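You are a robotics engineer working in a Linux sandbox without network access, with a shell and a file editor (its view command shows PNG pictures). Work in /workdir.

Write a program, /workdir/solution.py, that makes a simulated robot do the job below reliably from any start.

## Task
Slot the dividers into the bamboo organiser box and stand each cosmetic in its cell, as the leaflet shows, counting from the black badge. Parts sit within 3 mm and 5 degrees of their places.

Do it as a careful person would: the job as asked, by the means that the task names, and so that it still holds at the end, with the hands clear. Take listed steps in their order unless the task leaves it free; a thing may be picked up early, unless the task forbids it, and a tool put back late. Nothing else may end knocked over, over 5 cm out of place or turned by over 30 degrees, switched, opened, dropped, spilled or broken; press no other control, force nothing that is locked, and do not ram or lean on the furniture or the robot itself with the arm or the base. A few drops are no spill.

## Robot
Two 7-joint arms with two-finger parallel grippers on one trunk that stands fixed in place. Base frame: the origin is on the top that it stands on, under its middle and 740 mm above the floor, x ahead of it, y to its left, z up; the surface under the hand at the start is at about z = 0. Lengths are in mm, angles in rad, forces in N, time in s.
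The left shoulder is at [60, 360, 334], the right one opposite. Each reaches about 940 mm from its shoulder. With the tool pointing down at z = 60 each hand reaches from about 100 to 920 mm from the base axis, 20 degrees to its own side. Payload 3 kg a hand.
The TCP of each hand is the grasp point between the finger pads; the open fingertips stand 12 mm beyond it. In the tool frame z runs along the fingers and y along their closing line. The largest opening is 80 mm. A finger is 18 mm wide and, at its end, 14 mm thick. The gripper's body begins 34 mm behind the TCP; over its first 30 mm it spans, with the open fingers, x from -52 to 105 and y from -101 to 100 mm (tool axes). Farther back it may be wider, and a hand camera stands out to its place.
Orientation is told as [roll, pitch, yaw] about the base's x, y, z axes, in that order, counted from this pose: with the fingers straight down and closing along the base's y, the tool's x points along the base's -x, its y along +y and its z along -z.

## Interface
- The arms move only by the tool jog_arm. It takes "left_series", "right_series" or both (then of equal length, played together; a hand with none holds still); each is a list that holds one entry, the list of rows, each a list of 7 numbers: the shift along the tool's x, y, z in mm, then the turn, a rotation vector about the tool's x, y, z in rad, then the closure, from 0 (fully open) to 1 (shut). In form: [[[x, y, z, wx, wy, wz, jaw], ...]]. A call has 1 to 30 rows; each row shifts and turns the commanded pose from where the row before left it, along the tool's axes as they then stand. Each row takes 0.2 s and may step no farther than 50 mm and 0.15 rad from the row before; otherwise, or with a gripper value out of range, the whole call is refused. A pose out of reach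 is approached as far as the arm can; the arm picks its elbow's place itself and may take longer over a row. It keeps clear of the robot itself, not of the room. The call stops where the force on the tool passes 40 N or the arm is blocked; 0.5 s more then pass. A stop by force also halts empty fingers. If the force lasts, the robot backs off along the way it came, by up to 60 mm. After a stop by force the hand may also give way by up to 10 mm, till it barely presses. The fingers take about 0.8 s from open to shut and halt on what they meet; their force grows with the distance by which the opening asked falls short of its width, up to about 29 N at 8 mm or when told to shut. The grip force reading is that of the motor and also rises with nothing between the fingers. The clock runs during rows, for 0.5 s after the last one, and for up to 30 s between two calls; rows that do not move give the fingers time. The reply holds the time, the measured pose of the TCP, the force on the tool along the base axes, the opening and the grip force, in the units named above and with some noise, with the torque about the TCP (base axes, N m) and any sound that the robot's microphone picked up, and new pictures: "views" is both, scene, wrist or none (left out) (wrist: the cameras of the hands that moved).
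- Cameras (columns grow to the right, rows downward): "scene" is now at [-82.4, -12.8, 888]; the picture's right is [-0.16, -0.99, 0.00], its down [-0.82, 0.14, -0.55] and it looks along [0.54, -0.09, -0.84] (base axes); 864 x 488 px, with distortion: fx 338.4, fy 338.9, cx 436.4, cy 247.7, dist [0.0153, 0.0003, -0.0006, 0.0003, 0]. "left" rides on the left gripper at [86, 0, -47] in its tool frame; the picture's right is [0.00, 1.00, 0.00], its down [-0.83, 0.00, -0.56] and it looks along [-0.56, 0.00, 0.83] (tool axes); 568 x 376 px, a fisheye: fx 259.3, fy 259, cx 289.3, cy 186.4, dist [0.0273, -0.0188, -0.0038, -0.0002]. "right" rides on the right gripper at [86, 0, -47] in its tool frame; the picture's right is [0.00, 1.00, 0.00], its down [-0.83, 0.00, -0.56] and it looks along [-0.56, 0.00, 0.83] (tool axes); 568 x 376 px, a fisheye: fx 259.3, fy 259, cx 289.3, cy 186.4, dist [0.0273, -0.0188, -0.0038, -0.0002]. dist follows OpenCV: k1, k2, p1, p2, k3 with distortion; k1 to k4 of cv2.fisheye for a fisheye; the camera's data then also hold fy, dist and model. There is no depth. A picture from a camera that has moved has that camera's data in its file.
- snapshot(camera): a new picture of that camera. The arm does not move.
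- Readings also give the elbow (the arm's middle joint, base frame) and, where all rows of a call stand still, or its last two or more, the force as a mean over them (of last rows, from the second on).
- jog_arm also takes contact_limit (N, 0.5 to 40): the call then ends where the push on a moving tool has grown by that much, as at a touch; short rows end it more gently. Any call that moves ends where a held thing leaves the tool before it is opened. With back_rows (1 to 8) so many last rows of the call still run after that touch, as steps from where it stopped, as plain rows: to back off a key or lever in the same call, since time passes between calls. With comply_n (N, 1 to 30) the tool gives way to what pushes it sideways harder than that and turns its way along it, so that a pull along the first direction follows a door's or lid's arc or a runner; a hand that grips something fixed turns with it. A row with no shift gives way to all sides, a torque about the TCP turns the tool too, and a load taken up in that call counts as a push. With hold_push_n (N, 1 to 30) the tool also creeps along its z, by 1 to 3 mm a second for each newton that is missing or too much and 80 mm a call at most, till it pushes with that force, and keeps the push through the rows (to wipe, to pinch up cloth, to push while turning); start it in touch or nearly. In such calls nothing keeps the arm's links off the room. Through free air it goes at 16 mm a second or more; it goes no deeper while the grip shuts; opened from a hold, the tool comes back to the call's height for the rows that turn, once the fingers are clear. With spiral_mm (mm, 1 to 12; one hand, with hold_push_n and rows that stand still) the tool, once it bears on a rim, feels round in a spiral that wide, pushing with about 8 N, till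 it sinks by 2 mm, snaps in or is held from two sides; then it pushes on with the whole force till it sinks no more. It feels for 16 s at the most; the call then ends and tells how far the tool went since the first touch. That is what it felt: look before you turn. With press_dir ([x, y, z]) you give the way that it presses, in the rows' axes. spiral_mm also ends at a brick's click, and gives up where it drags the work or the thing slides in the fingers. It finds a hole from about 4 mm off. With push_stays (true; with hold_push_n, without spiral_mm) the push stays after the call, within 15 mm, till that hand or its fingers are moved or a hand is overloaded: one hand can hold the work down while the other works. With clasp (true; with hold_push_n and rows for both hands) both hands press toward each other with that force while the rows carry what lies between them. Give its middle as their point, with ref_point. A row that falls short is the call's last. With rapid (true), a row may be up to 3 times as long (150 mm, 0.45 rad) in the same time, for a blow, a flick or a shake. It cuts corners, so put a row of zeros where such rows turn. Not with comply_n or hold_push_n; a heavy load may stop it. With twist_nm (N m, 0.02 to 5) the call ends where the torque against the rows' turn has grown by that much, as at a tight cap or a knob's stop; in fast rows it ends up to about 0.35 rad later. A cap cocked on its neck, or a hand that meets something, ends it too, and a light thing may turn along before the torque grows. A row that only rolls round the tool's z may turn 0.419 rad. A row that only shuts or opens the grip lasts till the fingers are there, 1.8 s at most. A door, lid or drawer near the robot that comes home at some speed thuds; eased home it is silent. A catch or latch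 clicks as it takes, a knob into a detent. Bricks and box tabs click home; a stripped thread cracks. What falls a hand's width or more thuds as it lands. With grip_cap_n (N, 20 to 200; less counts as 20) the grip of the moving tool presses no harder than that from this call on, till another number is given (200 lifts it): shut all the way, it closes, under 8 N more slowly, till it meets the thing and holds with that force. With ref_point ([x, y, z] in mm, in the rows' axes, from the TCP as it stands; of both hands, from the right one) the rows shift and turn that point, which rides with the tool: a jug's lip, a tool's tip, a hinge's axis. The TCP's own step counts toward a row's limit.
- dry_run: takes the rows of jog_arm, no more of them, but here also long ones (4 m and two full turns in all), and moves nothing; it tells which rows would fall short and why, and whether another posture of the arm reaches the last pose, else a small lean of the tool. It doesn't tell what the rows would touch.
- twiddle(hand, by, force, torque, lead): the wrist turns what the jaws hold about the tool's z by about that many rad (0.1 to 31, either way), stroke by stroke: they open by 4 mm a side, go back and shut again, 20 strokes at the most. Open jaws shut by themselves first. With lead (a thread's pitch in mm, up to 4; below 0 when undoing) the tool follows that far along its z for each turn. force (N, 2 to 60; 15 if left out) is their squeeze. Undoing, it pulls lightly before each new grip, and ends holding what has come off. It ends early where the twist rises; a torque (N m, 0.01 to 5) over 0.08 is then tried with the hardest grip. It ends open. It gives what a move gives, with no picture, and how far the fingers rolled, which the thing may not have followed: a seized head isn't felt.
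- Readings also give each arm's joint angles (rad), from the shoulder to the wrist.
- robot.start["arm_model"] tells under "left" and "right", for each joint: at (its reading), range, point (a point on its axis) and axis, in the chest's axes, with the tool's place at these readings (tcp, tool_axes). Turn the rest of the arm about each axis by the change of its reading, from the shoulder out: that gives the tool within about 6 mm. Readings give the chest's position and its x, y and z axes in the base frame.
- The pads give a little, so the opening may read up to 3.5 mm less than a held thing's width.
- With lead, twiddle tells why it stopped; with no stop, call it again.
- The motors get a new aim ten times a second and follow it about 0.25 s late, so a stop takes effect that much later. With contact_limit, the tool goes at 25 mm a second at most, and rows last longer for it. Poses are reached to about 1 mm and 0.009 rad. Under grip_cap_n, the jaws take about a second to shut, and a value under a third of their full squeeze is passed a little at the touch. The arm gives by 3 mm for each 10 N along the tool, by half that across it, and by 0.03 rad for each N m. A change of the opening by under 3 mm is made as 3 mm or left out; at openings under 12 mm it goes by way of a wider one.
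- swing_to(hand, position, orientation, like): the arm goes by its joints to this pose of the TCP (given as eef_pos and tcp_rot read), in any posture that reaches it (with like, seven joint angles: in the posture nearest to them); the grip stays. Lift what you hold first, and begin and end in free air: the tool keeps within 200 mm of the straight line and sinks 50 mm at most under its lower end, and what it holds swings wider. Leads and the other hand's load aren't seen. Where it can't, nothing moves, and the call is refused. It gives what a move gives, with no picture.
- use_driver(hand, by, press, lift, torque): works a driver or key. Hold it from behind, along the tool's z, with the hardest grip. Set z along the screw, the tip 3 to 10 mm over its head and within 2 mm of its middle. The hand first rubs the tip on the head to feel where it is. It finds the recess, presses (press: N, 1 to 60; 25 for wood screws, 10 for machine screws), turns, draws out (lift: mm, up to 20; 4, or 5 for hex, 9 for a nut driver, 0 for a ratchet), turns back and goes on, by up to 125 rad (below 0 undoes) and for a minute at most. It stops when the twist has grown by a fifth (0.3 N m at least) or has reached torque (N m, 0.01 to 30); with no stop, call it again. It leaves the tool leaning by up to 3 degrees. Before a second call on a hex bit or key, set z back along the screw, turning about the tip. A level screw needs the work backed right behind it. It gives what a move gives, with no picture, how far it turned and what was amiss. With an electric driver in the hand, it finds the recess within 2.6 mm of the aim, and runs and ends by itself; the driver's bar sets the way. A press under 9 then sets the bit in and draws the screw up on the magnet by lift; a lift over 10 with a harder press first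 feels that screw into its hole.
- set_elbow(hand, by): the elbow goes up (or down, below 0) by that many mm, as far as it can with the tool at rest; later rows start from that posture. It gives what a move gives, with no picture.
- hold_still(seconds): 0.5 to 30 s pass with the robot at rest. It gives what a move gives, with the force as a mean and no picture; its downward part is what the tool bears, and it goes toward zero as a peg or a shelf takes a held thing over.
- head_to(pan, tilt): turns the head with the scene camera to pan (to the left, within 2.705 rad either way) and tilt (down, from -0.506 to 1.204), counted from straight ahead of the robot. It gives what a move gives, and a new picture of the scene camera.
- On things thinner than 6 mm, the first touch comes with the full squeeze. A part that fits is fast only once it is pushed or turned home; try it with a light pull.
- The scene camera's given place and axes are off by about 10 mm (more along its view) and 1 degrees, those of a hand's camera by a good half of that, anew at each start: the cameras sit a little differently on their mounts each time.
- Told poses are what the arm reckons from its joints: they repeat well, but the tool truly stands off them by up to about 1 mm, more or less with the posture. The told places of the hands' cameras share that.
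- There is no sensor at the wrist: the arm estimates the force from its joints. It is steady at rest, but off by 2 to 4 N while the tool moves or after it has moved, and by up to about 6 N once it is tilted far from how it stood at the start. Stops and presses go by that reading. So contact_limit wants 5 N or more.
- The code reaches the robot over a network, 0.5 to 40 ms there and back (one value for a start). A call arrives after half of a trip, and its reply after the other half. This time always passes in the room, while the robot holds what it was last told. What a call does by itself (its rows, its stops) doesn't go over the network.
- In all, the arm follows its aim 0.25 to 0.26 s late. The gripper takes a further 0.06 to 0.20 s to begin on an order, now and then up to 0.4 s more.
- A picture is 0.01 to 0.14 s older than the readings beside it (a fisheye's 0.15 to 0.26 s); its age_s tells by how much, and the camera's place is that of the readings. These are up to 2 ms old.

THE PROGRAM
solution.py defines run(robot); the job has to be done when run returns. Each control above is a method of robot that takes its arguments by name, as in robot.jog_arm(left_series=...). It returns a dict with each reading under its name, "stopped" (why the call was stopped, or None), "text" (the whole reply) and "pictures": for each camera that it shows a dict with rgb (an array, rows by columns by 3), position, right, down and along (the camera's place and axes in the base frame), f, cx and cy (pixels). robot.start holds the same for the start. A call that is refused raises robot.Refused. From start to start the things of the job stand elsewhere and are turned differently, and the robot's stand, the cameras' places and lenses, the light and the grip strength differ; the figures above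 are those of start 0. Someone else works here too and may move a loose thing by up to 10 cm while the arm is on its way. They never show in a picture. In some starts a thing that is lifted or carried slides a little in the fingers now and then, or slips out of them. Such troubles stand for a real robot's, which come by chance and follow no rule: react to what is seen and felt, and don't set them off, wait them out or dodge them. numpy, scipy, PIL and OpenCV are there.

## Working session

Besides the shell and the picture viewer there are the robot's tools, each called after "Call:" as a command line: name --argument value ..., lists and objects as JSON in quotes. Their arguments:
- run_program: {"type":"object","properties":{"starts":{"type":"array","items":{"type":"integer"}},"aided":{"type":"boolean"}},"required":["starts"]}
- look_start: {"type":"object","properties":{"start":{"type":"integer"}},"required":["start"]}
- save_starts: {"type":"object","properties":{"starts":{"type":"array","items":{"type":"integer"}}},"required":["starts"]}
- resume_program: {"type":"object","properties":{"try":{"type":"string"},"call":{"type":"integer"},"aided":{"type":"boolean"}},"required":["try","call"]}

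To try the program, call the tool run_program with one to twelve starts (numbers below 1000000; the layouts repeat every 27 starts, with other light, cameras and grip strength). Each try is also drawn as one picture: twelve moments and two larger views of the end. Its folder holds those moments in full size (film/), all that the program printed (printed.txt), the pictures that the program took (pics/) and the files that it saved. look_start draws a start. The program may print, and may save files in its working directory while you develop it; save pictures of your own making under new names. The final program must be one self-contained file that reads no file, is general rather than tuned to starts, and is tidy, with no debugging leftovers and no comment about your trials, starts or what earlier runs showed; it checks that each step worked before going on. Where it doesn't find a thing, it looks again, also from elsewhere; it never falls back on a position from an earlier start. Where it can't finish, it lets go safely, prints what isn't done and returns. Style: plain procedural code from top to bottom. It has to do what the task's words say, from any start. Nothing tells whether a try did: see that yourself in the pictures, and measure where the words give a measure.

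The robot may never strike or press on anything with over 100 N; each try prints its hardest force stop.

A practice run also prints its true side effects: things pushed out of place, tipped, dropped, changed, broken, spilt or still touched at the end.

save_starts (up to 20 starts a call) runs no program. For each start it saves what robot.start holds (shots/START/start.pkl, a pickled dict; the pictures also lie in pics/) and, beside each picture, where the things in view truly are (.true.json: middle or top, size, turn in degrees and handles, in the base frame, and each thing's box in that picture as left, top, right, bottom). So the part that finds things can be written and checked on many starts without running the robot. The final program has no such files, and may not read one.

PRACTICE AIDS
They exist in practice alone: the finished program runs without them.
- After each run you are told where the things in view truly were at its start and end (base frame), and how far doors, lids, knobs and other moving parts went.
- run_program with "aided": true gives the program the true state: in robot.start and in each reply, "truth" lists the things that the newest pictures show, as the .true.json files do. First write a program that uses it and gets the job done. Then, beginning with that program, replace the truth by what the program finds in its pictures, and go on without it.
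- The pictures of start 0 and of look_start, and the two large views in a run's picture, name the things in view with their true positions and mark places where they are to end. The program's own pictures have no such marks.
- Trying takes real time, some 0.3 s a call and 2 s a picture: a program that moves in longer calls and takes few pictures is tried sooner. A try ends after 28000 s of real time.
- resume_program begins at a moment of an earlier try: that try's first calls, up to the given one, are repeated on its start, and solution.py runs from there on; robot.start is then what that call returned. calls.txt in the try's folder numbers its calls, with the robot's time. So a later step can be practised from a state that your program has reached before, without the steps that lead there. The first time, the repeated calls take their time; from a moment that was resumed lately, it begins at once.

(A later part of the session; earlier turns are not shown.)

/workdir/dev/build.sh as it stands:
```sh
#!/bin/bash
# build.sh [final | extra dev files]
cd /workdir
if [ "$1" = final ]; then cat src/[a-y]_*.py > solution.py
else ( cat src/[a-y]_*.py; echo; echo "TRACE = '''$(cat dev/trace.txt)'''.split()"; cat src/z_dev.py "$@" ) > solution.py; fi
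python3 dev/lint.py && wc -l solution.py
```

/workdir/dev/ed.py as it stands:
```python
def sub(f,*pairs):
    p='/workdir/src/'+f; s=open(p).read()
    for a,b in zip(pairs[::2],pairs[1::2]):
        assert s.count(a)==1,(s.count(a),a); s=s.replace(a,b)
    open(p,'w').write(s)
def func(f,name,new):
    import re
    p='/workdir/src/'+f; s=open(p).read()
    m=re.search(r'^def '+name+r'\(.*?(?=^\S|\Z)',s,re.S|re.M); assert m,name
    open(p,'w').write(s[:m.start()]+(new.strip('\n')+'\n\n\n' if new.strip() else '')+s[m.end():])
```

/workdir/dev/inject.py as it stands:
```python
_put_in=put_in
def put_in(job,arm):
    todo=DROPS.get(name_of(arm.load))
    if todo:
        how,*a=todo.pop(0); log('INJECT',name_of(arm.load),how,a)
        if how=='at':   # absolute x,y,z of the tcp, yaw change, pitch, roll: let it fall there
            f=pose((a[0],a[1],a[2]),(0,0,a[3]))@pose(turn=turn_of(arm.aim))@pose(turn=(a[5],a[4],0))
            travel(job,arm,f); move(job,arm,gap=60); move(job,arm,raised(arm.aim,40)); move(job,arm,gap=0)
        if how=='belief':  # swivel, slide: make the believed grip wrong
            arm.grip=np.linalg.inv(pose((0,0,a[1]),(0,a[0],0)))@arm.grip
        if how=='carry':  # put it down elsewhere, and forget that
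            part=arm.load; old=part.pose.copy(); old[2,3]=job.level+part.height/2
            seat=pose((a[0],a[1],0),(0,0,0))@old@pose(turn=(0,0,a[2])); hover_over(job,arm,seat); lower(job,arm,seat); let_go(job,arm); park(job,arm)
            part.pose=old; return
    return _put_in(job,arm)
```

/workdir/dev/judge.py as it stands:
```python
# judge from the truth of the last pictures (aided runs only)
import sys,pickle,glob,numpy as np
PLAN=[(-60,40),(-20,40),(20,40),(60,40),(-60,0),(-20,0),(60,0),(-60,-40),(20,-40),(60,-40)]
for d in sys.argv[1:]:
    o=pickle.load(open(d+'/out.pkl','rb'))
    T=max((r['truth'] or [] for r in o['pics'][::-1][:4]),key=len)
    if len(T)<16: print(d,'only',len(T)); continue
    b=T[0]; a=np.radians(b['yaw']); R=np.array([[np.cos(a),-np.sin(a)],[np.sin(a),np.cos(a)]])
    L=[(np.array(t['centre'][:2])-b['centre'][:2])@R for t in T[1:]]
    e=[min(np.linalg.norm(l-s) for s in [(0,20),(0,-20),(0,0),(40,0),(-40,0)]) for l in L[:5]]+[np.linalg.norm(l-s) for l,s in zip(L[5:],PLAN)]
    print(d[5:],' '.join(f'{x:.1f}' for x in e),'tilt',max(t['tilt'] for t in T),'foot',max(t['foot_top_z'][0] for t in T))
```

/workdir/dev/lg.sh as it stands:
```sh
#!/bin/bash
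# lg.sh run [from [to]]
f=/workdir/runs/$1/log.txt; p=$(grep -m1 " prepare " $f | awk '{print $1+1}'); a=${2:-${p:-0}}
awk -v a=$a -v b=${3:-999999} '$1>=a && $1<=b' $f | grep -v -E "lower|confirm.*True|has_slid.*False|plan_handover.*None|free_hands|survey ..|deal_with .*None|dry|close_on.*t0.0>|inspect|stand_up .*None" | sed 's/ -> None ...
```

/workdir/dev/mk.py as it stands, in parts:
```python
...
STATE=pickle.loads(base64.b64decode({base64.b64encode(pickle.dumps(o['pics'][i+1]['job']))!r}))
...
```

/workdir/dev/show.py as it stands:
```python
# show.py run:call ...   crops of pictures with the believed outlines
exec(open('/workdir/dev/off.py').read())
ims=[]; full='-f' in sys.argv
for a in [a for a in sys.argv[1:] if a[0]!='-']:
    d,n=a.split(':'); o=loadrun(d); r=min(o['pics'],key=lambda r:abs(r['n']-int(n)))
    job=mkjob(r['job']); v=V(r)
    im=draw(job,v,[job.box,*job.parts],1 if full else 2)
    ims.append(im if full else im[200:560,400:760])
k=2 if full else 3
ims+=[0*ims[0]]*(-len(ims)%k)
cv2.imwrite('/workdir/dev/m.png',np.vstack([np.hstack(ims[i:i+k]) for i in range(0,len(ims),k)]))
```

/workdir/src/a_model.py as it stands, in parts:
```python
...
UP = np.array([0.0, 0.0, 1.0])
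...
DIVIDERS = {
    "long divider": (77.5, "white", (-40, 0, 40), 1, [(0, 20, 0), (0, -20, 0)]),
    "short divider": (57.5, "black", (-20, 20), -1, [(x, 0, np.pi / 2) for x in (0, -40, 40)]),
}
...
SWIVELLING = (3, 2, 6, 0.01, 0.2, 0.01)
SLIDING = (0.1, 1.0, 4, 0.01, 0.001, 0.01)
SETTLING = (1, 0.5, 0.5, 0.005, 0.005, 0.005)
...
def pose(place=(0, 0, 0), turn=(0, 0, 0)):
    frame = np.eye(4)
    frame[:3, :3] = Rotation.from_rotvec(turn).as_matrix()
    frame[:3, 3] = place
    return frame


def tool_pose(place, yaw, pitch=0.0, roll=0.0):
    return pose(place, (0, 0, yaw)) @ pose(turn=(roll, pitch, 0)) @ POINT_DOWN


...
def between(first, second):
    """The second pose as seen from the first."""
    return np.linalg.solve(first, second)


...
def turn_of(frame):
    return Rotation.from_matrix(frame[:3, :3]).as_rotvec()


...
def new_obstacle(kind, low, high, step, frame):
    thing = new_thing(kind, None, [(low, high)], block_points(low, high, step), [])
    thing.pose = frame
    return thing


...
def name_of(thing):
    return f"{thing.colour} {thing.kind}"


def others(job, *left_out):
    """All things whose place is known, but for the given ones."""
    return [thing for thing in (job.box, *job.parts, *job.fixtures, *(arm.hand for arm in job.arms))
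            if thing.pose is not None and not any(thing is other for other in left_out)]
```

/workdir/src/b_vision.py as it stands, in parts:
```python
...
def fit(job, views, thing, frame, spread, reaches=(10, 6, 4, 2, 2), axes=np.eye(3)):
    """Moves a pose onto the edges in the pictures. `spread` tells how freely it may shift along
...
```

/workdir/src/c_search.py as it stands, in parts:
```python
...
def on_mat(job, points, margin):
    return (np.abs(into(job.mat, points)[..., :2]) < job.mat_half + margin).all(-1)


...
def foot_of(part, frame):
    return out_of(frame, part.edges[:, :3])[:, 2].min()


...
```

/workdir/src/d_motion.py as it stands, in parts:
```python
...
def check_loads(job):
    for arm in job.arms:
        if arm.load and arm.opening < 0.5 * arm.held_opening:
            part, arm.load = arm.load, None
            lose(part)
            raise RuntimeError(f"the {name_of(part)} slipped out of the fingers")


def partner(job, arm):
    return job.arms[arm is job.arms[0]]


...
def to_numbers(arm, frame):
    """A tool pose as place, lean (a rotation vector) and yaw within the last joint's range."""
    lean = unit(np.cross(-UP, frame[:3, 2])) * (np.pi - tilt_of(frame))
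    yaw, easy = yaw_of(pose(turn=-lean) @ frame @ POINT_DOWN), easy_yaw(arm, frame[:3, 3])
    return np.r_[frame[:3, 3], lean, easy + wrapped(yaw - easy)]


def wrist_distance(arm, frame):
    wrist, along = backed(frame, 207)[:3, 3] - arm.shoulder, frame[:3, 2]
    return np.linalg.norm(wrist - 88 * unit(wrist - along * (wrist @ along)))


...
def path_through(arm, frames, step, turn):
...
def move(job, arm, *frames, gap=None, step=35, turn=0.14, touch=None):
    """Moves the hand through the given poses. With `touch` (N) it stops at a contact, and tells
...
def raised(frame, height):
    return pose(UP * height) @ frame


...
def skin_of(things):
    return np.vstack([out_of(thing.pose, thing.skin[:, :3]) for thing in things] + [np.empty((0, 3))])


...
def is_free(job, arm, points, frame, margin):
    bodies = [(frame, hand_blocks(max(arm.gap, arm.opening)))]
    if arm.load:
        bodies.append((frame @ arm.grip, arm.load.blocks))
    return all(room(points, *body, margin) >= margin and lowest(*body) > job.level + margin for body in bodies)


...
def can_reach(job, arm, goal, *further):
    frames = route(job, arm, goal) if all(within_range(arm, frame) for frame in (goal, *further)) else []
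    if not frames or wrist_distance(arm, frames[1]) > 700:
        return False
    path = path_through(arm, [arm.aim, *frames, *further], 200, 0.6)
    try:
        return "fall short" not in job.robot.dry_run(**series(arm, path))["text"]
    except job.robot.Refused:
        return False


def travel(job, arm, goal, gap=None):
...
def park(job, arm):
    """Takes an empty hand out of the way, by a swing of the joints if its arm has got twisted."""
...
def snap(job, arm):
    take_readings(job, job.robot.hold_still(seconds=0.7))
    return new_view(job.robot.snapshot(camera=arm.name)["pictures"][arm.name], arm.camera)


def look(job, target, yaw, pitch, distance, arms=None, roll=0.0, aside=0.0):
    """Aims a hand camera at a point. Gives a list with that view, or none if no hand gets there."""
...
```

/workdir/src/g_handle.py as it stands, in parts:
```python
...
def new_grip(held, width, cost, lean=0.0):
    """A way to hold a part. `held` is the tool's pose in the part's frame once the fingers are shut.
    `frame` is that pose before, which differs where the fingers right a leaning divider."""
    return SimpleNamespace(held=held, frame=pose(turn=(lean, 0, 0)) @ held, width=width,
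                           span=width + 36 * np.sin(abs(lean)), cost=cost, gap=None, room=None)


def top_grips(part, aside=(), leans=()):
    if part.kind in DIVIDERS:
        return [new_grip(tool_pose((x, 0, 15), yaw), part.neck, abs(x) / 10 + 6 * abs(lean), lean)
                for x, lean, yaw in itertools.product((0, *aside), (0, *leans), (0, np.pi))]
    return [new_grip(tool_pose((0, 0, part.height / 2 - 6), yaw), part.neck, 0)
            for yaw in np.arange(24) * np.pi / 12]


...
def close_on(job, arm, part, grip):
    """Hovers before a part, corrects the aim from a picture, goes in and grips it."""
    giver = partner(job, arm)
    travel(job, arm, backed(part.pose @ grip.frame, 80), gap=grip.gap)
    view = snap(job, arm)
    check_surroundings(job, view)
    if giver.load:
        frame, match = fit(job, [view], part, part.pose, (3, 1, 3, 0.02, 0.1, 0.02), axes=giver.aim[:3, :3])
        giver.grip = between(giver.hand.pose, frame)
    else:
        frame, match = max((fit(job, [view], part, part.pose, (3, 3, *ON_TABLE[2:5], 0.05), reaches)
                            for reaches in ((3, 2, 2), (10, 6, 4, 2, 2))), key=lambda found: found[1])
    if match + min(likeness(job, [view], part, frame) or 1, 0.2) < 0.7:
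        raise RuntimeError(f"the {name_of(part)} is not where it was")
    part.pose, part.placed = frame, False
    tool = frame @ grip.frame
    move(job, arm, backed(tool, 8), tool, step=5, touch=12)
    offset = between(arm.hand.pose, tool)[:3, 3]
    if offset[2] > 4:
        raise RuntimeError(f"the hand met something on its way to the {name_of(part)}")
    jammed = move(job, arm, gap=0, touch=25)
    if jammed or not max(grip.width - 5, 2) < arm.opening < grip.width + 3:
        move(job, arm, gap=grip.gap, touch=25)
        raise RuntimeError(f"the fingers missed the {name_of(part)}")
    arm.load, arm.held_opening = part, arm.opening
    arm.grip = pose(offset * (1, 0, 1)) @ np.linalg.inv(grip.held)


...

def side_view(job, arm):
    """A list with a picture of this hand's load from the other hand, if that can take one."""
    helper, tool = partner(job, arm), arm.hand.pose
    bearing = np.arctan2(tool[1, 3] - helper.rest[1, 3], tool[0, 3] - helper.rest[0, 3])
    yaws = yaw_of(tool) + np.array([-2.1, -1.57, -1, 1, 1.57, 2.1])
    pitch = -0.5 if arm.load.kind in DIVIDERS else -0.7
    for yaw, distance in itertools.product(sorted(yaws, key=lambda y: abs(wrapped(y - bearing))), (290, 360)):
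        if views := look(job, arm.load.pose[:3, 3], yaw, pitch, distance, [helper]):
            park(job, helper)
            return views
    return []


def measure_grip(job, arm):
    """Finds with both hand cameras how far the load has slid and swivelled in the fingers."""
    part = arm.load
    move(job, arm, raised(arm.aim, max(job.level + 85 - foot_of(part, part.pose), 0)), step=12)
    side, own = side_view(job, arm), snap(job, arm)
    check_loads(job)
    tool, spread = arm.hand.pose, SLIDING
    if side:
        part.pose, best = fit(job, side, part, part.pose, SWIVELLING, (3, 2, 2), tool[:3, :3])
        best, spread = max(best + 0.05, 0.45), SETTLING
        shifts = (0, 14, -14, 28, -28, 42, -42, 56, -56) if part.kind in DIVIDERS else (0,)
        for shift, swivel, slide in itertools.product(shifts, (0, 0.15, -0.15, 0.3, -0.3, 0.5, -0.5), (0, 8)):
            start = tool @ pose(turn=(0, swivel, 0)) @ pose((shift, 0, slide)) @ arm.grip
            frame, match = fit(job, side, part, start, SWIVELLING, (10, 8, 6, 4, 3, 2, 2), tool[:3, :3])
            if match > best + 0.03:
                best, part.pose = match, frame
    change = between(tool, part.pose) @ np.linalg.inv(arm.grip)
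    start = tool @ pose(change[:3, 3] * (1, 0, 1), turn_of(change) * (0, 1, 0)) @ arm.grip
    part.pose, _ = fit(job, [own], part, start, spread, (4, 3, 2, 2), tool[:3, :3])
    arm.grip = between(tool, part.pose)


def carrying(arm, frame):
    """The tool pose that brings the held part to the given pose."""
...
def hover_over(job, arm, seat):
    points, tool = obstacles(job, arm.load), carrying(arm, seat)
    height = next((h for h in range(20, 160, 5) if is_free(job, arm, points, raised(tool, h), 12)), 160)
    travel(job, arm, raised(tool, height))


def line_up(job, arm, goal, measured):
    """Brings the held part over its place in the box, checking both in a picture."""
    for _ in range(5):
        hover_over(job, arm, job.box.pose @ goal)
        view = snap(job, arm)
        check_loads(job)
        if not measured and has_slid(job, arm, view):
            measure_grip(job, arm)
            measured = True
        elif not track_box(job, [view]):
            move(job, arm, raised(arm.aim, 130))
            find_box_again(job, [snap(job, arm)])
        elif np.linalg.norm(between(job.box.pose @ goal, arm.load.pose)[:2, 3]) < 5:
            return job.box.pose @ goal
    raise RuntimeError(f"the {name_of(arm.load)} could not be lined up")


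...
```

```bash
cd /workdir; N=70 W=130 dev/lg.sh 037_start26 | grep -v "slipped"; python3 dev/judge.py runs/037*
```

```text
 122 INJECT long 0.33 <[ 557.1 -253.5 81. ] y-90.0 t5.6>
 182 locate long <[ 533.4 -278.1 8.8] y-91.5 t90.0> err[ 0.4 -0.1 -1.2] true y89.0 t90 m [0.56 0.61 0.52 0.59]
 190 INJECT long 0 <[ 618.4 -331.7 79.6] y90.0 t7.6>
 250 locate long <[ 619.4 -337.1 33.5] y-92.2 t10.5> err[ 0.4 -0.1 -0.5] true y88.0 t11 m [0.6 0.56 0.6 0.69]
 275 plan_handover (long,frame=<[-66.5 10.6 0. ] y180.0 t90.0> width=36.00 cost=0.00 gap=58.00 room=8.00) -> (right,<[ 464. -100. 
 281 close_on long <[ 534. -278.2 8.8] y-91.3 t90.0> err[ 1. -0.2 -1.2] true y89.0 t90 m [1. 1.]
 291 has_slid long <[409.5 -91.2 39.1] y75.6 t90.3> err[0.5 0.8 4.1] true y-105.0 t90 -> True m [0.]
 302 measure_grip long <[409.6 -91.9 89. ] y75.2 t90.3> err[-0.4 -0.9 0. ] true y-105.0 t90 m [0.34 0.31 0.27 0. ]
 310 set_down (right,<[66.7 0. -5.4] y0.0 t90.0>)
 374 close_on long <[ 618.9 -337.3 33.3] y-92.0 t10.5> err[-0.1 -0.3 -0.7] true y88.0 t11 m [0.94 0.94]
 416 plan_handover (long,frame=<[-44.3 10.6 0. ] y-0.0 t90.0> width=36.00 cost=0.17 gap=58.00 room=4.55) -> (left,<[ 464. -100. 10
 422 close_on long <[409.7 -89.5 8.8] y75.0 t90.0> err[-0.3 -0.5 -1.2] true y-105.0 t90 m [1. 1.]
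 431 close_on long <[ 463.6 -103.6 98.7] y-0.3 t45.0> err[-0.4 0.4 0.7] true y-180.0 t45 m [0.92]
 435 ERR set_down the left hand did not get to its aim: None
 449 set_down (right,<[-40.3 0. -14.4] y0.0 t0.0>)
 533 locate long <[ 411.2 -108.8 24.8] y179.5 t0.0> err[ 0.2 0.2 -1.2] true y180.0 t0 m [0.74 0.73 0.8 0.84]
 544 has_slid long <[ 580.5 -100.6 80.9] y90.3 t0.3> err[-0.5 0.4 2.9] true y90.0 t0 -> True m [0.93]
 553 measure_grip long <[ 580.1 -100.6 106.7] y90.3 t0.3> err[-0.9 0.4 -0.3] true y90.0 t0 m [0.91]
 588 INJECT short 0.42 <[ 527.6 -233.5 80.9] y-52.4 t5.3>
 631 locate short <[ 527.1 -230. 24.8] y126.4 t0.0> err[ 0.1 -0. -1.2] true y126.0 t0 m [0.49 0.48 0.48 0.42]
 718 has_slid purple varnish <[521.7 -81.2 99.4] y164.6 t0.1> err[ 2.7 -19.2 11.4] true y91.0 t33 -> True m [0.41]
 723 measure_grip purple varnish <[522.1 -80.7 127.1] y164.6 t0.1> err[ 3.1 -18.7 10.1] true y91.0 t33 m [0.34]
 734 measure_grip purple varnish <[521.1 -80.8 128.5] y164.9 t0.2> err[ 3.1 -23.8 5.5] true y91.0 t44 m [0.]
 745 measure_grip purple varnish <[520.8 -82.5 130.4] y165.5 t0.6> err[ 4.8 -29.5 -0.6] true y81.0 t61 m [0.45]
 755 confirm purple varnish <[516.6 -74.5 49.9] y91.0 t0.0> err[ 4.6 -28.5 -11.1] true y-3.0 t98 -> False m [0.51]
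 776 confirm purple varnish <[519.8 -76.8 49.9] y90.8 t0.0> err[ 7.8 -30.8 -11.1] true y-3.0 t98 -> False m [0.41]
 776 ERR deal_with the purple varnish does not sit in its place
 835 locate purple varnish <[512. -45.9 61.1] y17.7 t98.3> err[0. 0.1 0.1] true y-3.0 t98 m [0.39 0.42 0.3 0.33]
 857 plan_handover (purple varnish,frame=<[ -0.7 0.7 -21.1] y106.1 t90.0> width=28.62 cost=1.82 gap=50.62 room=7.00) -> (left,<[ 4
 863 close_on purple varnish <[512.2 -46.4 61.3] y17.4 t97.5> err[ 0.2 -0.4 0.3] true y-3.0 t98 m [0.61 0.58]
 872 close_on purple varnish <[464.8 -99.9 147.5] y-34.4 t46.5> err[-0.2 0.1 0.5] true y41.0 t47 m [0.79]
 887 set_down (right,<[0. 0. 0.] y0.0 t0.0>)
 897 INJECT red varnish 0 <[539.5 122.8 98.3] y127.4 t4.7>
 962 locate red varnish <[559.2 180.2 21.7] y161.7 t90.0> err[-0.8 -0.8 -1.3] true y164.0 t91 m [0.63 0.86 0.58 0.84]
 970 INJECT teal varnish 0.8 <[495.6 -82.7 100. ] y-30.9 t3.0>
1036 locate teal varnish <[443.4 -48. 21.7] y43.3 t90.0> err[ 0.4 0. -1.3] true y43.0 t91 m [0.82 0.82 0.84 0.85]
1046 INJECT yellow varnish 0.73 <[507.7 8. 136.1] y58.8 t4.9>
1113 locate yellow varnish <[509.3 83.2 21.7] y-1.2 t90.0> err[ 0.3 -0.8 -1.3] true y-178.0 t91 m [0.83 0.83 0.85 0.85]
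1158 locate purple varnish <[ 420.8 -100.8 43.8] y46.3 t0.0> err[-0.2 0.2 -1.2] true y52.0 t0 m [0.94]
1201 set_down (right,<[0. 0. 0.] y0.0 t0.0>,[442.95 -48.23 21.72])
1201 clear_neighbour (teal varnish,()) -> True
1259 set_down (left,<[0. 0. 0.] y0.0 t0.0>,[509.1 83. 21.69])
1259 clear_neighbour (yellow varnish,()) -> True
1298 set_down (left,<[0. 0. 0.] y0.0 t0.0>,[558.97 180.27 21.69])
1298 clear_neighbour (red varnish,()) -> True
1323 plan_handover (teal varnish,frame=<[ -0.5 -0.8 -12.4] y-124.3 t110.1> width=29.37 cost=2.46 gap=51.37 room=8.00) -> (right,<[
1329 close_on teal varnish <[442.8 -47.8 21.7] y43.0 t90.0> err[-0.2 0.2 -1.3] true y43.0 t91 m [0.77 0.77]
1339 close_on teal varnish <[ 464. -100.2 116.9] y29.1 t35.7> err[ 0. 0.8 -0.1] true y25.0 t38 m [0.85]
1352 has_slid teal varnish <[421. -49.8 64. ] y30.1 t0.1> err[-0. 0.2 1. ] true y26.0 t2 -> True m [0.88]
1360 measure_grip teal varnish <[420.8 -50.3 126.1] y30.1 t0.6> err[-0.2 0.7 -1.9] true y26.0 t2 m [0.37 0.56 0.45 0.9 ]
1366 set_down (left,<[0. 0. 0.] y0.0 t0.0>)
1427 set_down (left,<[0. 0. 0.] y0.0 t0.0>,[509.04 83.05 21.69])
1427 clear_neighbour (yellow varnish,()) -> True
1453 plan_handover (red varnish,frame=<[ 5. 6.2 -21.1] y22.1 t90.0> width=28.62 cost=2.93 gap=40.62 room=8.00) -> (left,<[ 464. -1
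1458 close_on red varnish <[560.2 181.1 21.7] y162.4 t90.0> err[ 0.2 0.1 -1.3] true y164.0 t91 m [0.84 0.84]
1467 close_on red varnish <[ 464. -104.7 127.2] y29.9 t45.6> err[-1. -0.7 -0.8] true y-44.0 t46 m [0.93]
1480 set_down (right,<[0. 0. 0.] y0.0 t0.0>)
1522 plan_handover (yellow varnish,frame=<[ -2. -7.7 -21.1] y-133.7 t90.0> width=28.62 cost=2.11 gap=40.62 room=8.00) -> (right,<[
1528 close_on yellow varnish <[508.9 84.3 21.7] y-1.8 t90.0> err[-0.1 0.3 -1.3] true y-178.0 t91 m [0.91 0.9 ]
1537 close_on yellow varnish <[464.7 -97.7 129.6] y10.8 t38.4> err[ 0.7 -1.7 2.6] true y84.0 t46 m [0.54]
1547 has_slid yellow varnish <[519.7 59. 64.3] y15.1 t0.3> err[-0.3 0. 2.3] true y85.0 t1 -> True m [0.98]
1556 measure_grip yellow varnish <[519.9 57.9 126. ] y15.1 t0.5> err[-0.1 -0.1 -1. ] true y85.0 t1 m [0.34 0.45 0.41 0.9 ]
037_start26 0.3 0.3 0.7 0.0 0.7 1.2 0.8 0.7 0.7 537.4 1.1 1.0 0.3 0.7 1.7 tilt 90 foot 14.0
```

```bash
cd /workdir && N=70 W=150 dev/lg.sh 037_start26 1557| grep -v "slipped" | grep -E "pink|ERR"; awk '($1>=705 && $1<=735)' runs/037_start26/moves.txt | sed 's/, /,/g; s/ hand out of reach.*//' | cut -c1-175; grep -E "^ 7(1|2|3)[0-9] +dry" runs/037_start26/log.txt | cut -c1-150
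```

```text
1661 INJECT pink lipstick 0.2 <[606.3 127.3 149.4] y-4.6 t8.8>
1725 locate pink lipstick <[433.7 362.1 10.9] y131.2 t90.0> err[-0.3 0.1 -1.1] true y-49.0 t90 m [0.87 0.87 0.89 0.89]
1818 plan_handover (pink lipstick,frame=<[ 0.1 1. -14. ] y54.4 t90.0> width=24.15 cost=0.25 gap=46.15 room=8.00) -> (left,<[ 464. -100. 131.8] y4.8 t4
1822 ERR stand_up the hand met something on its way to the pink lipstick
1963 plan_handover (pink lipstick,frame=<[ 0.1 1. -22.2] y54.4 t90.0> width=23.14 cost=0.87 gap=45.14 room=8.00) -> (left,<[ 464. -100. 131.8] y4.8 t4
1967 ERR stand_up the hand met something on its way to the pink lipstick
2028 plan_handover (pink lipstick,frame=<[ 0.4 3. -12.9] y83.3 t110.1> width=24.15 cost=2.69 gap=46.15 room=8.00) -> (left,<[ 464. -100. 131.8] y5.5 t
2032 ERR stand_up the hand met something on its way to the pink lipstick
2091 plan_handover (pink lipstick,frame=<[ 0.1 1. -14. ] y54.4 t90.0> width=24.15 cost=2.45 gap=46.15 room=8.00) -> (left,<[ 464. -100. 131.8] y4.8 t4
2095 ERR stand_up the hand met something on its way to the pink lipstick
2176 plan_handover (pink lipstick,frame=<[ 0.4 3. -12.9] y83.3 t110.1> width=24.15 cost=4.76 gap=46.15 room=8.00) -> (left,<[ 464. -100. 131.8] y5.5 t
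2180 ERR stand_up the hand met something on its way to the pink lipstick
706 1170.0 choose_grip/park/travel right 30 [394.2,-582.0,370.4] [0.0,0.011,0.267] [-1.5,0.7,0.8] 59.7 [-0.6,-0.5,0.0,2.4,0.0,1.2,-0.9] 
707 1171.3 choose_grip/park/travel right 4 [380.1,-620.2,370.4] [0.001,0.0,0.004] [-1.6,1.7,1.9] 59.7 [-0.7,-0.4,0.0,2.4,0.0,1.2,-0.7] 
709 1177.7 pick_up/close_on/travel left 27 [614.3,49.8,152.6] [0.003,0.005,-1.309] [-0.2,0.2,1.2] 38.9 [0.1,0.5,0.4,1.9,-0.3,0.8,-0.6] 
712 1183.1 deal_with/pick_up/close_on left 18 [615.0,50.7,72.5] [0.003,0.005,-1.309] [0.5,0.4,0.2] 38.9 [0.2,0.7,0.4,1.9,-0.4,0.7,-0.6] 
713 1184.6 deal_with/pick_up/close_on left 1 [615.0,50.7,72.4] [0.003,0.005,-1.309] [0.6,0.5,0.2] 16.8 [0.2,0.7,0.4,1.9,-0.4,0.7,-0.6] 
714 1186.3 attempt/deal_with/pick_up left 6 [614.7,50.3,127.5] [0.002,0.005,-1.309] [0.2,0.5,0.3] 15.5 [0.1,0.6,0.4,1.9,-0.3,0.8,-0.6] 
716 1188.5 line_up/hover_over/travel left 8 [521.6,-80.9,128.0] [0.0,-0.002,-1.316] [-0.1,0.1,0.1] 15.5 [0.3,0.6,0.4,1.9,-0.3,0.8,-0.3] 
719 1191.0 put_in/line_up/measure_grip left 4 [521.2,-80.5,157.5] [0.0,-0.002,-1.316] [-0.3,0.5,-0.4] 15.5 [0.3,0.5,0.5,1.9,-0.3,0.8,-0.4] 
724 1193.7 line_up/hover_over/travel left 4 [520.8,-80.4,129.9] [0.0,-0.002,-1.316] [0.7,0.8,-0.4] 15.5 [0.3,0.6,0.4,1.9,-0.3,0.8,-0.3] 
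727 1195.8 deal_with/put_in/put_in left 2 [520.5,-81.4,129.9] [0.0,-0.002,-1.308] [0.6,0.5,0.6] 15.5 [0.3,0.6,0.4,1.9,-0.3,0.8,-0.3] 
728 1198.9 put_in/put_in/lower left 16 [522.2,-81.8,104.2] [0.005,-0.003,-1.313] [2.7,-2.3,1.2] 15.5 [0.4,0.6,0.4,1.9,-0.4,0.7,-0.3] ['stopped in row 13 (left hand): the force
729 1201.0 deal_with/put_in/put_in left 8 [520.4,-80.8,153.4] [0.002,0.0,-1.311] [-0.1,1.3,-0.3] 15.5 [0.3,0.5,0.5,1.9,-0.3,0.8,-0.3] 
730 1201.9 put_in/put_in/measure_grip left 2 [520.2,-80.6,158.8] [0.002,0.0,-1.311] [0.2,-0.6,-0.1] 15.5 [0.3,0.5,0.5,1.9,-0.3,0.8,-0.3] 
735 1204.5 line_up/hover_over/travel left 4 [519.3,-81.0,129.7] [-0.005,0.004,-1.311] [0.6,0.4,-0.1] 15.5 [0.4,0.6,0.4,1.9,-0.3,0.8,-0.3] 
 720   dry look right hand would fall short: row 4, 5, 6, 7 (row 4: the arm would meet the other arm; short by 146.0 mm and 0.
 721   dry look right hand would fall short: row 5, 6, 7, 8 (row 5: the arm would meet the other arm; short by 127.0 mm and 0.
 731   dry look right hand would fall short: row 4, 5, 6, 7 (row 4: the arm would meet the other arm; short by 147.0 mm and 0.
 732   dry look right hand would fall short: row 5, 6, 7, 8 (row 5: the arm would meet the other arm; short by 126.0 mm and 0.
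```

```bash
cd /workdir && python3 dev/show.py -f 037_start26:710 037_start26:718 037_start26:723 037_start26:734
```

```text
(no output)
```

View /workdir/dev/m.png

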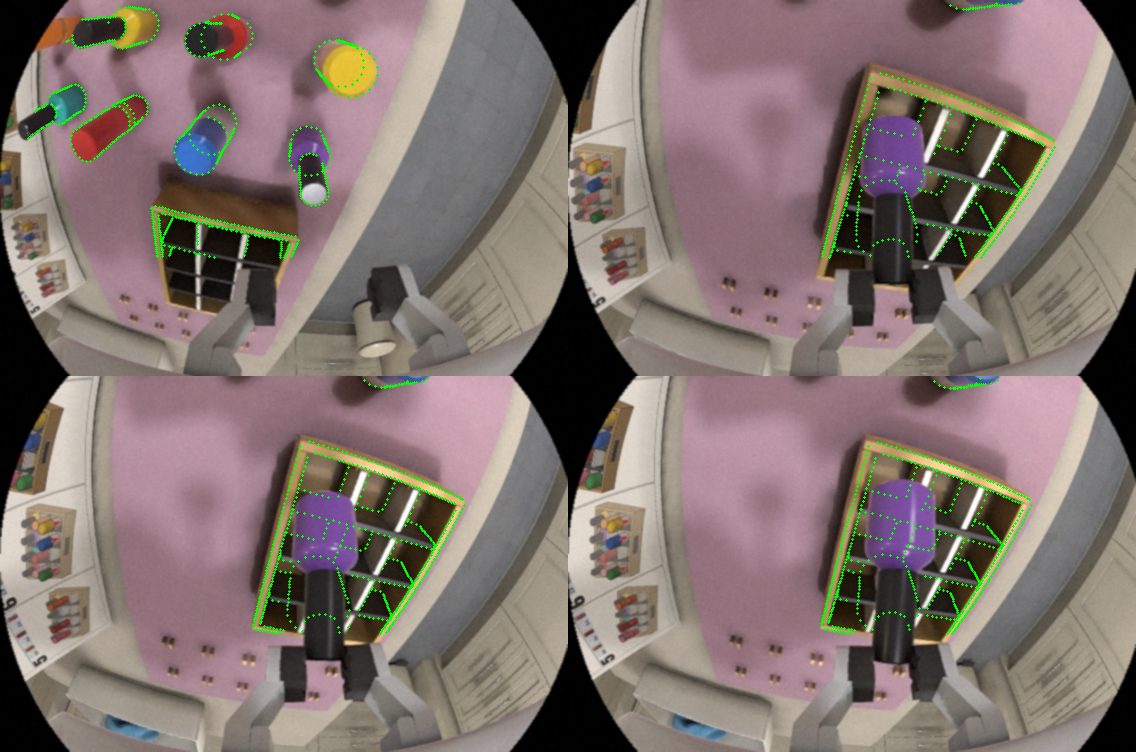

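```bash
cd /workdir && grep -h "has_slid.*True" runs/0{15,16,17,18,19,21,27,28,35,36,37}*/log.txt | sed 's/<[^>]*>//; s/  */ /g; s/has_slid//; s/-> True//' | cut -c1-90 | paste - - | column -t -s$'\t'; awk '($1>=282 && $1<=290) || ($1>=1819 && $1<=1824) || ($1>=432 && $1<=437)' runs/037_start26/moves.txt | sed 's/, /,/g; s/ hand out of reach,approached as far as the arm can//' | cut -c1-215
```

```text
282 474.9 deal_with/stand_up/pick_up right 6 [535.4,-211.9,74.5] [0.0,-0.002,-1.597] [0.7,1.5,-0.7] 34.8 [-2.0,-0.5,2.4,2.3,0.7,0.5,1.4] 
283 476.1 stand_up/pick_up/move right 0 [535.8,-212.3,74.3] [0.002,0.0,-1.597] [1.4,0.6,1.5] 34.8 [-2.3,-0.4,2.7,2.4,0.4,0.4,1.6] ['right: row 1']
284 482.7 deal_with/stand_up/travel right 30 [531.6,-122.6,120.2] [0.0,0.002,2.299] [-0.3,-0.3,1.3] 34.8 [-2.0,-0.4,2.5,2.3,0.4,0.6,-2.1] 
285 483.7 stand_up/travel/move right 0 [531.7,-122.5,120.2] [-0.002,0.001,2.305] [-0.1,-0.7,3.2] 34.8 [-2.2,-0.3,2.7,2.3,0.3,0.6,-2.0] ['right: row 1']
286 486.4 deal_with/stand_up/travel right 14 [531.4,-103.0,122.4] [-0.515,-0.005,3.129] [0.5,2.3,2.3] 34.8 [-2.4,-0.3,2.9,2.3,1.1,0.6,-3.6] ['right: row 11 (row 11: joint 3,7 at its end (1 is at the shoulder);']
288 491.9 set_down/hover_over/travel right 22 [392.8,-156.0,44.9] [0.005,0.004,1.321] [0.4,2.7,2.5] 34.8 [-0.3,0.4,0.7,2.7,-0.9,0.3,-0.1] 
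289 492.8 hover_over/travel/move right 0 [393.0,-155.7,44.8] [0.004,0.003,1.319] [0.4,1.2,0.4] 34.8 [-0.2,0.3,0.6,2.7,-0.8,0.3,-0.2] ['right: row 1']
432 741.3 deal_with/stand_up/let_go left 1 [418.7,-96.1,105.8] [0.787,-0.002,3.14] [0.0,0.0,-0.3] 45.9 [0.2,0.7,0.4,2.1,-1.5,-0.4,-1.1] 
433 744.2 deal_with/stand_up/let_go left 12 [419.3,-18.9,183.8] [0.787,-0.002,3.14] [0.5,1.7,-0.6] 45.9 [-0.1,0.5,0.6,2.2,-1.9,-0.5,-0.7] 
434 745.2 stand_up/let_go/move left 0 [419.4,-18.8,183.6] [0.787,-0.002,3.14] [0.1,1.2,-0.7] 45.9 [0.0,0.5,0.4,2.2,-1.8,-0.6,-0.8] ['left: row 1']
435 746.8 set_down/park/travel left 30 [418.9,-18.4,318.2] [0.791,0.009,-3.14] [0.4,0.4,-1.7] 45.9 [-0.6,0.5,1.3,2.0,-2.9,-0.6,0.4] ['left: row 5 (row 5: joint 5,6 at its end (1 is at the shoulder); sh']
436 748.7 free_hands/attempt/free_hand right 7 [503.6,-113.5,169.6] [0.782,0.003,-0.005] [0.4,1.0,1.5] 3.6 [-0.3,0.2,0.6,2.4,1.2,0.7,-0.7] 
437 749.5 attempt/free_hand/move right 0 [503.7,-113.5,169.4] [0.782,0.003,-0.005] [0.3,0.9,1.6] 3.6 [-0.3,0.2,0.6,2.4,1.2,0.7,-0.7] ['right: row 1']
1819 3172.0 pick_up/close_on/travel left 18 [422.9,353.5,92.5] [0.002,-0.002,0.721] [0.7,0.8,1.7] 46.1 [-0.3,0.0,0.3,2.8,-0.0,0.3,0.8] 
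1822 3176.9 stand_up/pick_up/close_on left 18 [423.5,353.3,28.8] [0.004,-0.002,0.73] [1.6,-0.8,1.8] 46.1 [-0.1,0.3,0.1,2.8,-0.3,0.1,1.0] ['stopped in row 15 (left hand): the force on the tool changed by as much as w
1823 3179.0 free_hands/attempt/free_hand left 8 [423.4,353.8,108.0] [0.002,-0.002,0.73] [-0.3,-0.3,0.9] 46.1 [-0.2,-0.0,0.3,2.8,0.0,0.3,0.7] 
1824 3180.1 free_hands/attempt/free_hand left 3 [423.8,354.0,166.3] [0.002,-0.002,0.73] [0.4,-0.7,-0.1] 46.1 [-0.2,-0.2,0.3,2.8,0.1,0.5,0.7] bash: column: command not found
```

```bash
cd /workdir && python3 dev/show.py -f 037_start26:1821 037_start26:1725 037_start26:1715 037_start26:2031
```

```text
(no output)
```

View /workdir/dev/m.png

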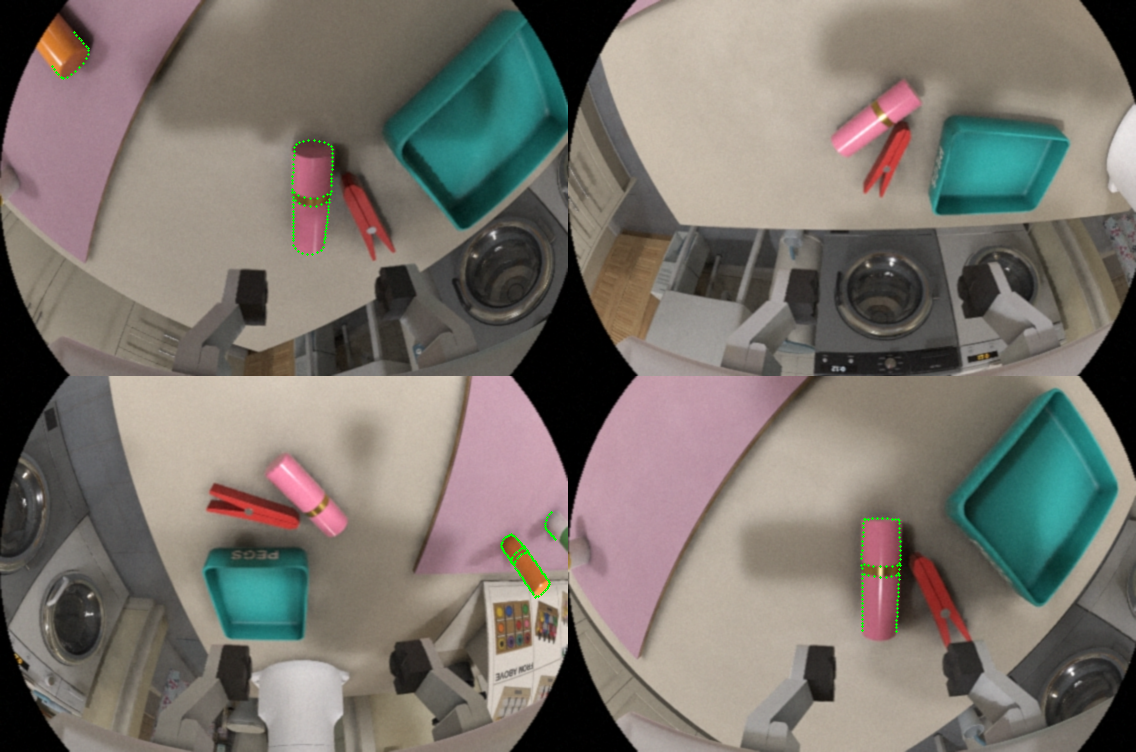

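```bash
cd /workdir && grep "has_slid.*True" runs/0{15,16,17,18,19,21,27,28,35,36,37}*/log.txt | sed 's/runs.//; s/.log.txt//; s/<[^>]*>//; s/  */ /g; s/has_slid//; s/-> True//; s/true y[-0-9.]*//; s/white//; s/black//; s/divider//' | cut -c1-90
```

```text
018_start2: 13  purple varnish err[ 1.5 -5.1 2.9]  t6  m [0.35]
019_start2: 12   long  err[-0.6 3. 2.8]  t6  m [0.68]
021_start12: 340   short  err[0.6 0.6 3.1]  t0  m [1.]
021_start12: 744  yellow balm err[-0.1 0.6 -0.2]  t1  m [0.7]
021_start14: 129   long  err[0.5 0.2 0.9]  t0  m [0.89]
021_start14: 330  yellow varnish err[ 0.3 -0.7 -1.1]  t0  m [0.65]
027_start15: 301  purple varnish err[ 0. -1.4 -0.2]  t0  m [0.68]
027_start15: 510  blue balm err[-0.8 -0.6 -0.1]  t0  m [0.69]
027_start16: 126   long  err[-0.4 -0.5 -0.6]  t0  m [0.86]
027_start16: 315  purple varnish err[ 0.3 -0.8 -0.5]  t0  m [0.67]
027_start16: 454  yellow varnish err[ 0.1 -0.6 -0.9]  t0  m [0.72]
027_start16: 574  orange lipstick err[ 0.8 0. -1. ]  t0  m [0.68]
027_start16: 621  blue balm err[-0.1 -0.1 -0.4]  t1  m [0.61]
027_start17: 144   long  err[-0.2 -0.4 -0.3]  t0  m [0.96]
027_start17: 268  purple varnish err[ 0.5 -1.6 -0.4]  t1  m [0.68]
027_start17: 331  teal varnish err[ 0.5 -2.1 -0.4]  t0  m [0.67]
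027_start17: 398  red lipstick err[ 0.9 -1.3 0. ]  t0  m [0.71]
027_start18: 320  purple varnish err[ 0.7 -0.2 -0.5]  t0  m [0.62]
027_start19: 125   long  err[ 0.7 0.7 -0.6]  t0  m [0.96]
027_start19: 231   short  err[0.1 0.1 1.8]  t0  m [0.9]
027_start19: 392  orange lipstick err[-0.4 -1. 2.4]  t0  m [0.93]
027_start19: 475  green balm err[-0.1 -0.2 0. ]  t0  m [0.95]
027_start20: 202   short  err[0.4 0.2 5.5]  t0  m [0.9]
027_start21: 125   long  err[-0.4 0.2 0.2]  t0  m [0.79]
027_start21: 268  purple varnish err[-0.4 -1. -0. ]  t0  m [0.72]
027_start21: 409  yellow varnish err[-0.6 -1.3 -0.4]  t1  m [0.71]
027_start21: 481  orange lipstick err[-0.6 -1.2 0.1]  t1  m [0.62]
027_start21: 528  blue balm err[-1. -2. -0.5]  t1  m [0.56]
027_start22: 255  purple varnish err[ 0.6 -1. -0. ]  t1  m [0.61]
027_start22: 490  blue balm err[-0.3 -0.8 -0.2]  t1  m [0.7]
028_start24:1432  pink lipstick err[0.3 0.5 0.1]  t89  m [0.]
028_start24:1551  pink lipstick err[ 0.6 0.9 -0.7]  t1  m [0.45]
037_start26: 291   long  err[0.5 0.8 4.1]  t90  m [0.]
037_start26: 544   long  err[-0.5 0.4 2.9]  t0  m [0.93]
037_start26: 718  purple varnish err[ 2.7 -19.2 11.4]  t33  m [0.41]
037_start26:1352  teal varnish err[-0. 0.2 1. ]  t2  m [0.88]
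037_start26:1547  yellow varnish err[-0.3 0. 2.3]  t1  m [0.98]
037_start26:2323  blue balm err[-0.2 0.3 0.1]  t91  m [0.]
```

```bash
cd /workdir && cat > /tmp/e.py <<'E'
exec(open('/workdir/dev/ed.py').read())
func('d_motion.py','route','''def way_up(arm, frame, rise, height):
    """The corners of a way up to a height. A leaning hand first rises and then comes to point down,
    since the wrist would flip over if it leaned far up or went from one lean to another."""
    if frame[2, 2] < -0.975:
        return [raised(frame, height - frame[2, 3])]
    return [raised(frame, rise), tool_pose((*frame[:2, 3], height), to_numbers(arm, frame)[6])]


def route(job, arm, goal):
    """The poses that lead up, over everything on the way, and down to a goal; none if it is barred."""
    points = skin_of(others(job, arm.hand, arm.load))
    for rise in range(0, 300, 12):
        height = max(arm.aim[2, 3], goal[2, 3]) + rise
        corners = way_up(arm, arm.aim, rise, height) + way_up(arm, goal, rise, height)[::-1]
        if all(is_free(job, arm, points, frame, 11) for frame in path_through(arm, corners, 18, 0.18)):
            return [*corners, goal]
    return []
''')
sub('d_motion.py','''    if not frames or wrist_distance(arm, frames[1]) > 700:''','''    if not frames or any(wrist_distance(arm, frame) > 700 for frame in frames[1:]):''')
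func('g_handle.py','side_view','''def side_view(job, arm):
    """Turns the load's side to the other hand. Gives a list with that hand's view of it, if any."""
    helper, place = partner(job, arm), arm.aim[:3, 3]
    ahead, aside, _ = place - helper.rest[:3, 3]
    pitch = -0.5 if arm.load.kind in DIVIDERS else -0.7
    for bearing in np.arctan2(aside, ahead) + np.array([0, 0.35, -0.35]):
        shown = [tool_pose(place, bearing + turn) for turn in (-1.9, -1.57, -1.2, 1.2, 1.57, 1.9)]
        shown.sort(key=lambda frame: abs(to_numbers(arm, frame)[6] - to_numbers(arm, arm.aim)[6]))
        travel(job, arm, next((frame for frame in shown if can_reach(job, arm, frame)), arm.aim))
        for distance in (290, 360):
            if views := look(job, arm.load.pose[:3, 3], bearing, pitch, distance, [helper]):
                park(job, helper)
                return views
    return []
''')
func('g_handle.py','measure_grip','''def measure_grip(job, arm):
    """Finds with both hand cameras how far the load has slid and swivelled in the fingers.
    Tells whether the pictures bear the result out."""
    part = arm.load
    move(job, arm, raised(arm.aim, max(job.level + 105 - foot_of(part, part.pose), 0)), step=12)
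    side, own = side_view(job, arm), [snap(job, arm)]
    check_loads(job)
    tool, axes = arm.hand.pose, arm.hand.pose[:3, :3]
    part.pose, best = fit(job, side or own, part, part.pose, SWIVELLING if side else SLIDING, (3, 2, 2), axes)
    best = max(best + 0.05, 0.45)
    shifts = (0, 14, -14, 28, -28, 42, -42, 56, -56) if part.kind in DIVIDERS else (0,)
    swivels = (0, 0.15, -0.15, 0.3, -0.3, 0.5, -0.5, 0.75, -0.75, 1, -1)
    for shift, swivel, slide in itertools.product(shifts, swivels, (0, 8, 16)):
        start = tool @ pose(turn=(0, swivel, 0)) @ pose((shift, 0, slide)) @ arm.grip
        frame, match = fit(job, side or own, part, start, SWIVELLING, (10, 8, 6, 4, 3, 2, 2), axes)
        if match > best + 0.03:
            best, part.pose = match, frame
    change = between(tool, part.pose) @ np.linalg.inv(arm.grip)
    start = tool @ pose(change[:3, 3] * (1, 0, 1), turn_of(change) * (0, 1, 0)) @ arm.grip
    part.pose, match = fit(job, own, part, start, SETTLING, (4, 3, 2, 2), axes)
    arm.grip = between(tool, part.pose)
    return max(best, match) > 0.5
''')
sub('g_handle.py','''            measure_grip(job, arm)
            measured = True
''','''            measured = measure_grip(job, arm) or part.tries > 2
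            if not measured:
                raise RuntimeError(f"the {name_of(part)} has shifted in the fingers")
''','''    for _ in range(5):
        hover_over(job, arm, job.box.pose @ goal)''','''    part = arm.load
    for _ in range(5):
        hover_over(job, arm, job.box.pose @ goal)''','''between(job.box.pose @ goal, arm.load.pose)''','''between(job.box.pose @ goal, part.pose)''',
'''f"the {name_of(arm.load)} could not be lined up"''','''f"the {name_of(part)} could not be lined up"''',
'''    if offset[2] > 4:
''','''    if offset[2] > 4:
        if not on_mat(job, tool[:3, 3], -20):
            job.fixtures += [new_obstacle("clutter", (-10, y - 6, 12), (10, y + 6, 30), 4, arm.hand.pose)
                             for y in (-grip.gap / 2 - 6, grip.gap / 2 + 6)]
''','''    return [new_grip(tool_pose((0, 0, part.height / 2 - 6), yaw), part.neck, 0)
''','''    return [new_grip(tool_pose(UP * (max(part.height - 11, 55) - part.height / 2), yaw), part.neck, 0)
''','tool_pose((x, 0, 15), yaw)','tool_pose((x, 0, 15 if lean else 11), yaw)')
E
python3 /tmp/e.py; python3 - <<'E'
import pickle
o=pickle.load(open('/workdir/runs/037_start26/out.pkl','rb'))
print([(r['n'],r['stack'][-2]) for r in o['pics'] if 705<r['n']<730 or 1790<r['n']<1830])
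E
cat >> dev/inject.py <<'E'
def hold(job,name,p):
    a=[a for a in job.arms if a.name==name][0]; a.load=p; a.grip=STATE['arms'][name][2]; a.held_opening=a.opening; a.gap=0; p.pose=a.hand.pose@a.grip; partner(job,a).parked=True; p.tries=1
    return a
E
python3 dev/mk.py 037_start26 711 "{}" "attempt(job,put_in,hold(job,'left',P('purple varnish')[0]))"
```

```text
[(711, 'close_on'), (718, 'line_up'), (723, 'measure_grip'), (726, 'line_up'), (1798, 'look'), (1805, 'look'), (1809, 'look'), (1813, 'look'), (1821, 'close_on'), (1829, 'look')]
unused: ['sys']
1841 solution.py
resume at 711 ['pick_up', 'close_on', 'snap'] next ['line_up', 'snap']
```

Call:
resume_program --try "037_start26" --call 714 --aided true

```text
start 26: the program ran to its end; ended at 1225 s after 26 calls; force stops 0; side effects: none; picture: runs/038_start26/film.png
truly, at the start (base frame, mm): bamboo organiser box middle [560.0, -100.0, 29.0], turned 90.0 degrees; long divider middle [620.0, -330.0, 26.0], turned 90.0 degrees; long divider middle [565.0, -330.0, 26.0], turned 90.0 degrees; short divider middle [505.0, -330.0, 26.0], turned 90.0 degrees; short divider middle [450.0, -330.0, 26.0], turned 90.0 degrees; short divider middle [395.0, -330.0, 26.0], turned 90.0 degrees; nail varnish middle [540.0, 120.0, 45.0], turned 90.0 degrees; nail varnish middle [390.0, 50.0, 45.0], turned 90.0 degrees; nail varnish middle [615.0, 50.0, 45.0], turned 90.0 degrees; nail varnish middle [465.0, 120.0, 45.0], turned 90.0 degrees; lipstick tube middle [615.0, 190.0, 46.0], turned 90.0 degrees; lipstick tube middle [465.0, 50.0, 46.0], turned 90.0 degrees; lipstick tube middle [390.0, 120.0, 46.0], turned 90.0 degrees; balm stick middle [465.0, 190.0, 39.0], turned 90.0 degrees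; balm stick middle [540.0, 50.0, 39.0], turned 90.0 degrees; balm stick middle [615.0, 120.0, 39.0], turned 90.0 degrees
truly, at the end (base frame, mm): bamboo organiser box middle [561.0, -101.0, 29.0], turned 90.0 degrees; long divider middle [542.0, -101.0, 32.0], turned 90.0 degrees; long divider middle [582.0, -101.0, 32.0], turned 90.0 degrees; short divider middle [562.0, -61.0, 32.0], turned 180.0 degrees; short divider middle [562.0, -101.0, 32.0], turned 180.0 degrees; short divider middle [562.0, -141.0, 32.0], turned 0.0 degrees; nail varnish middle [540.0, 120.0, 45.0], turned 90.0 degrees; nail varnish middle [390.0, 50.0, 45.0], turned 90.0 degrees; nail varnish middle [523.0, -82.0, 51.0], turned 93.0 degrees; nail varnish middle [465.0, 120.0, 45.0], turned 90.0 degrees; lipstick tube middle [615.0, 190.0, 46.0], turned 90.0 degrees; lipstick tube middle [465.0, 50.0, 46.0], turned 90.0 degrees; lipstick tube middle [390.0, 120.0, 46.0], turned 90.0 degrees; balm stick middle [465.0, 190.0, 39.0], turned 90.0 degrees; balm stick middle [540.0, 50.0, 39.0], turned 90.0 degrees; balm stick middle [615.0, 120.0, 39.0], turned 90.0 degrees
['red varnish', 'teal varnish', 'yellow varnish', 'pink lipstick', 'red lipstick', 'orange lipstick', 'green balm', 'blue balm', 'yellow balm']
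```

```bash
cd /workdir; cut -c1-200 runs/038_start26/log.txt
```

```text
   4    has_slid purple varnish <[521.6 -80.7 100.3] y164.7 t0.3> err[  3.6 -17.7  12.3] true y90.0 t31 -> True m [0.35]
  14    measure_grip purple varnish <[506.8 -69.7 135.4] y-150.1 t30.9> err[-1.2  0.3 -1.6] true y132.0 t31 -> True m [0.47 0.49 0.43 0.55]
  22    lower purple varnish <[521.3 -82.1  49.8] y164.7 t0.1> err[ -1.7  -1.1 -52.2] true y93.0 t1 -> True m []
  26    confirm purple varnish <[522.2 -82.   49.9] y89.8 t0.0> err[-0.8 -0.  -1.1] true y93.0 t0 -> True m [0.7]
  26 END clock 1224.0 cpu 1 pics 5
```

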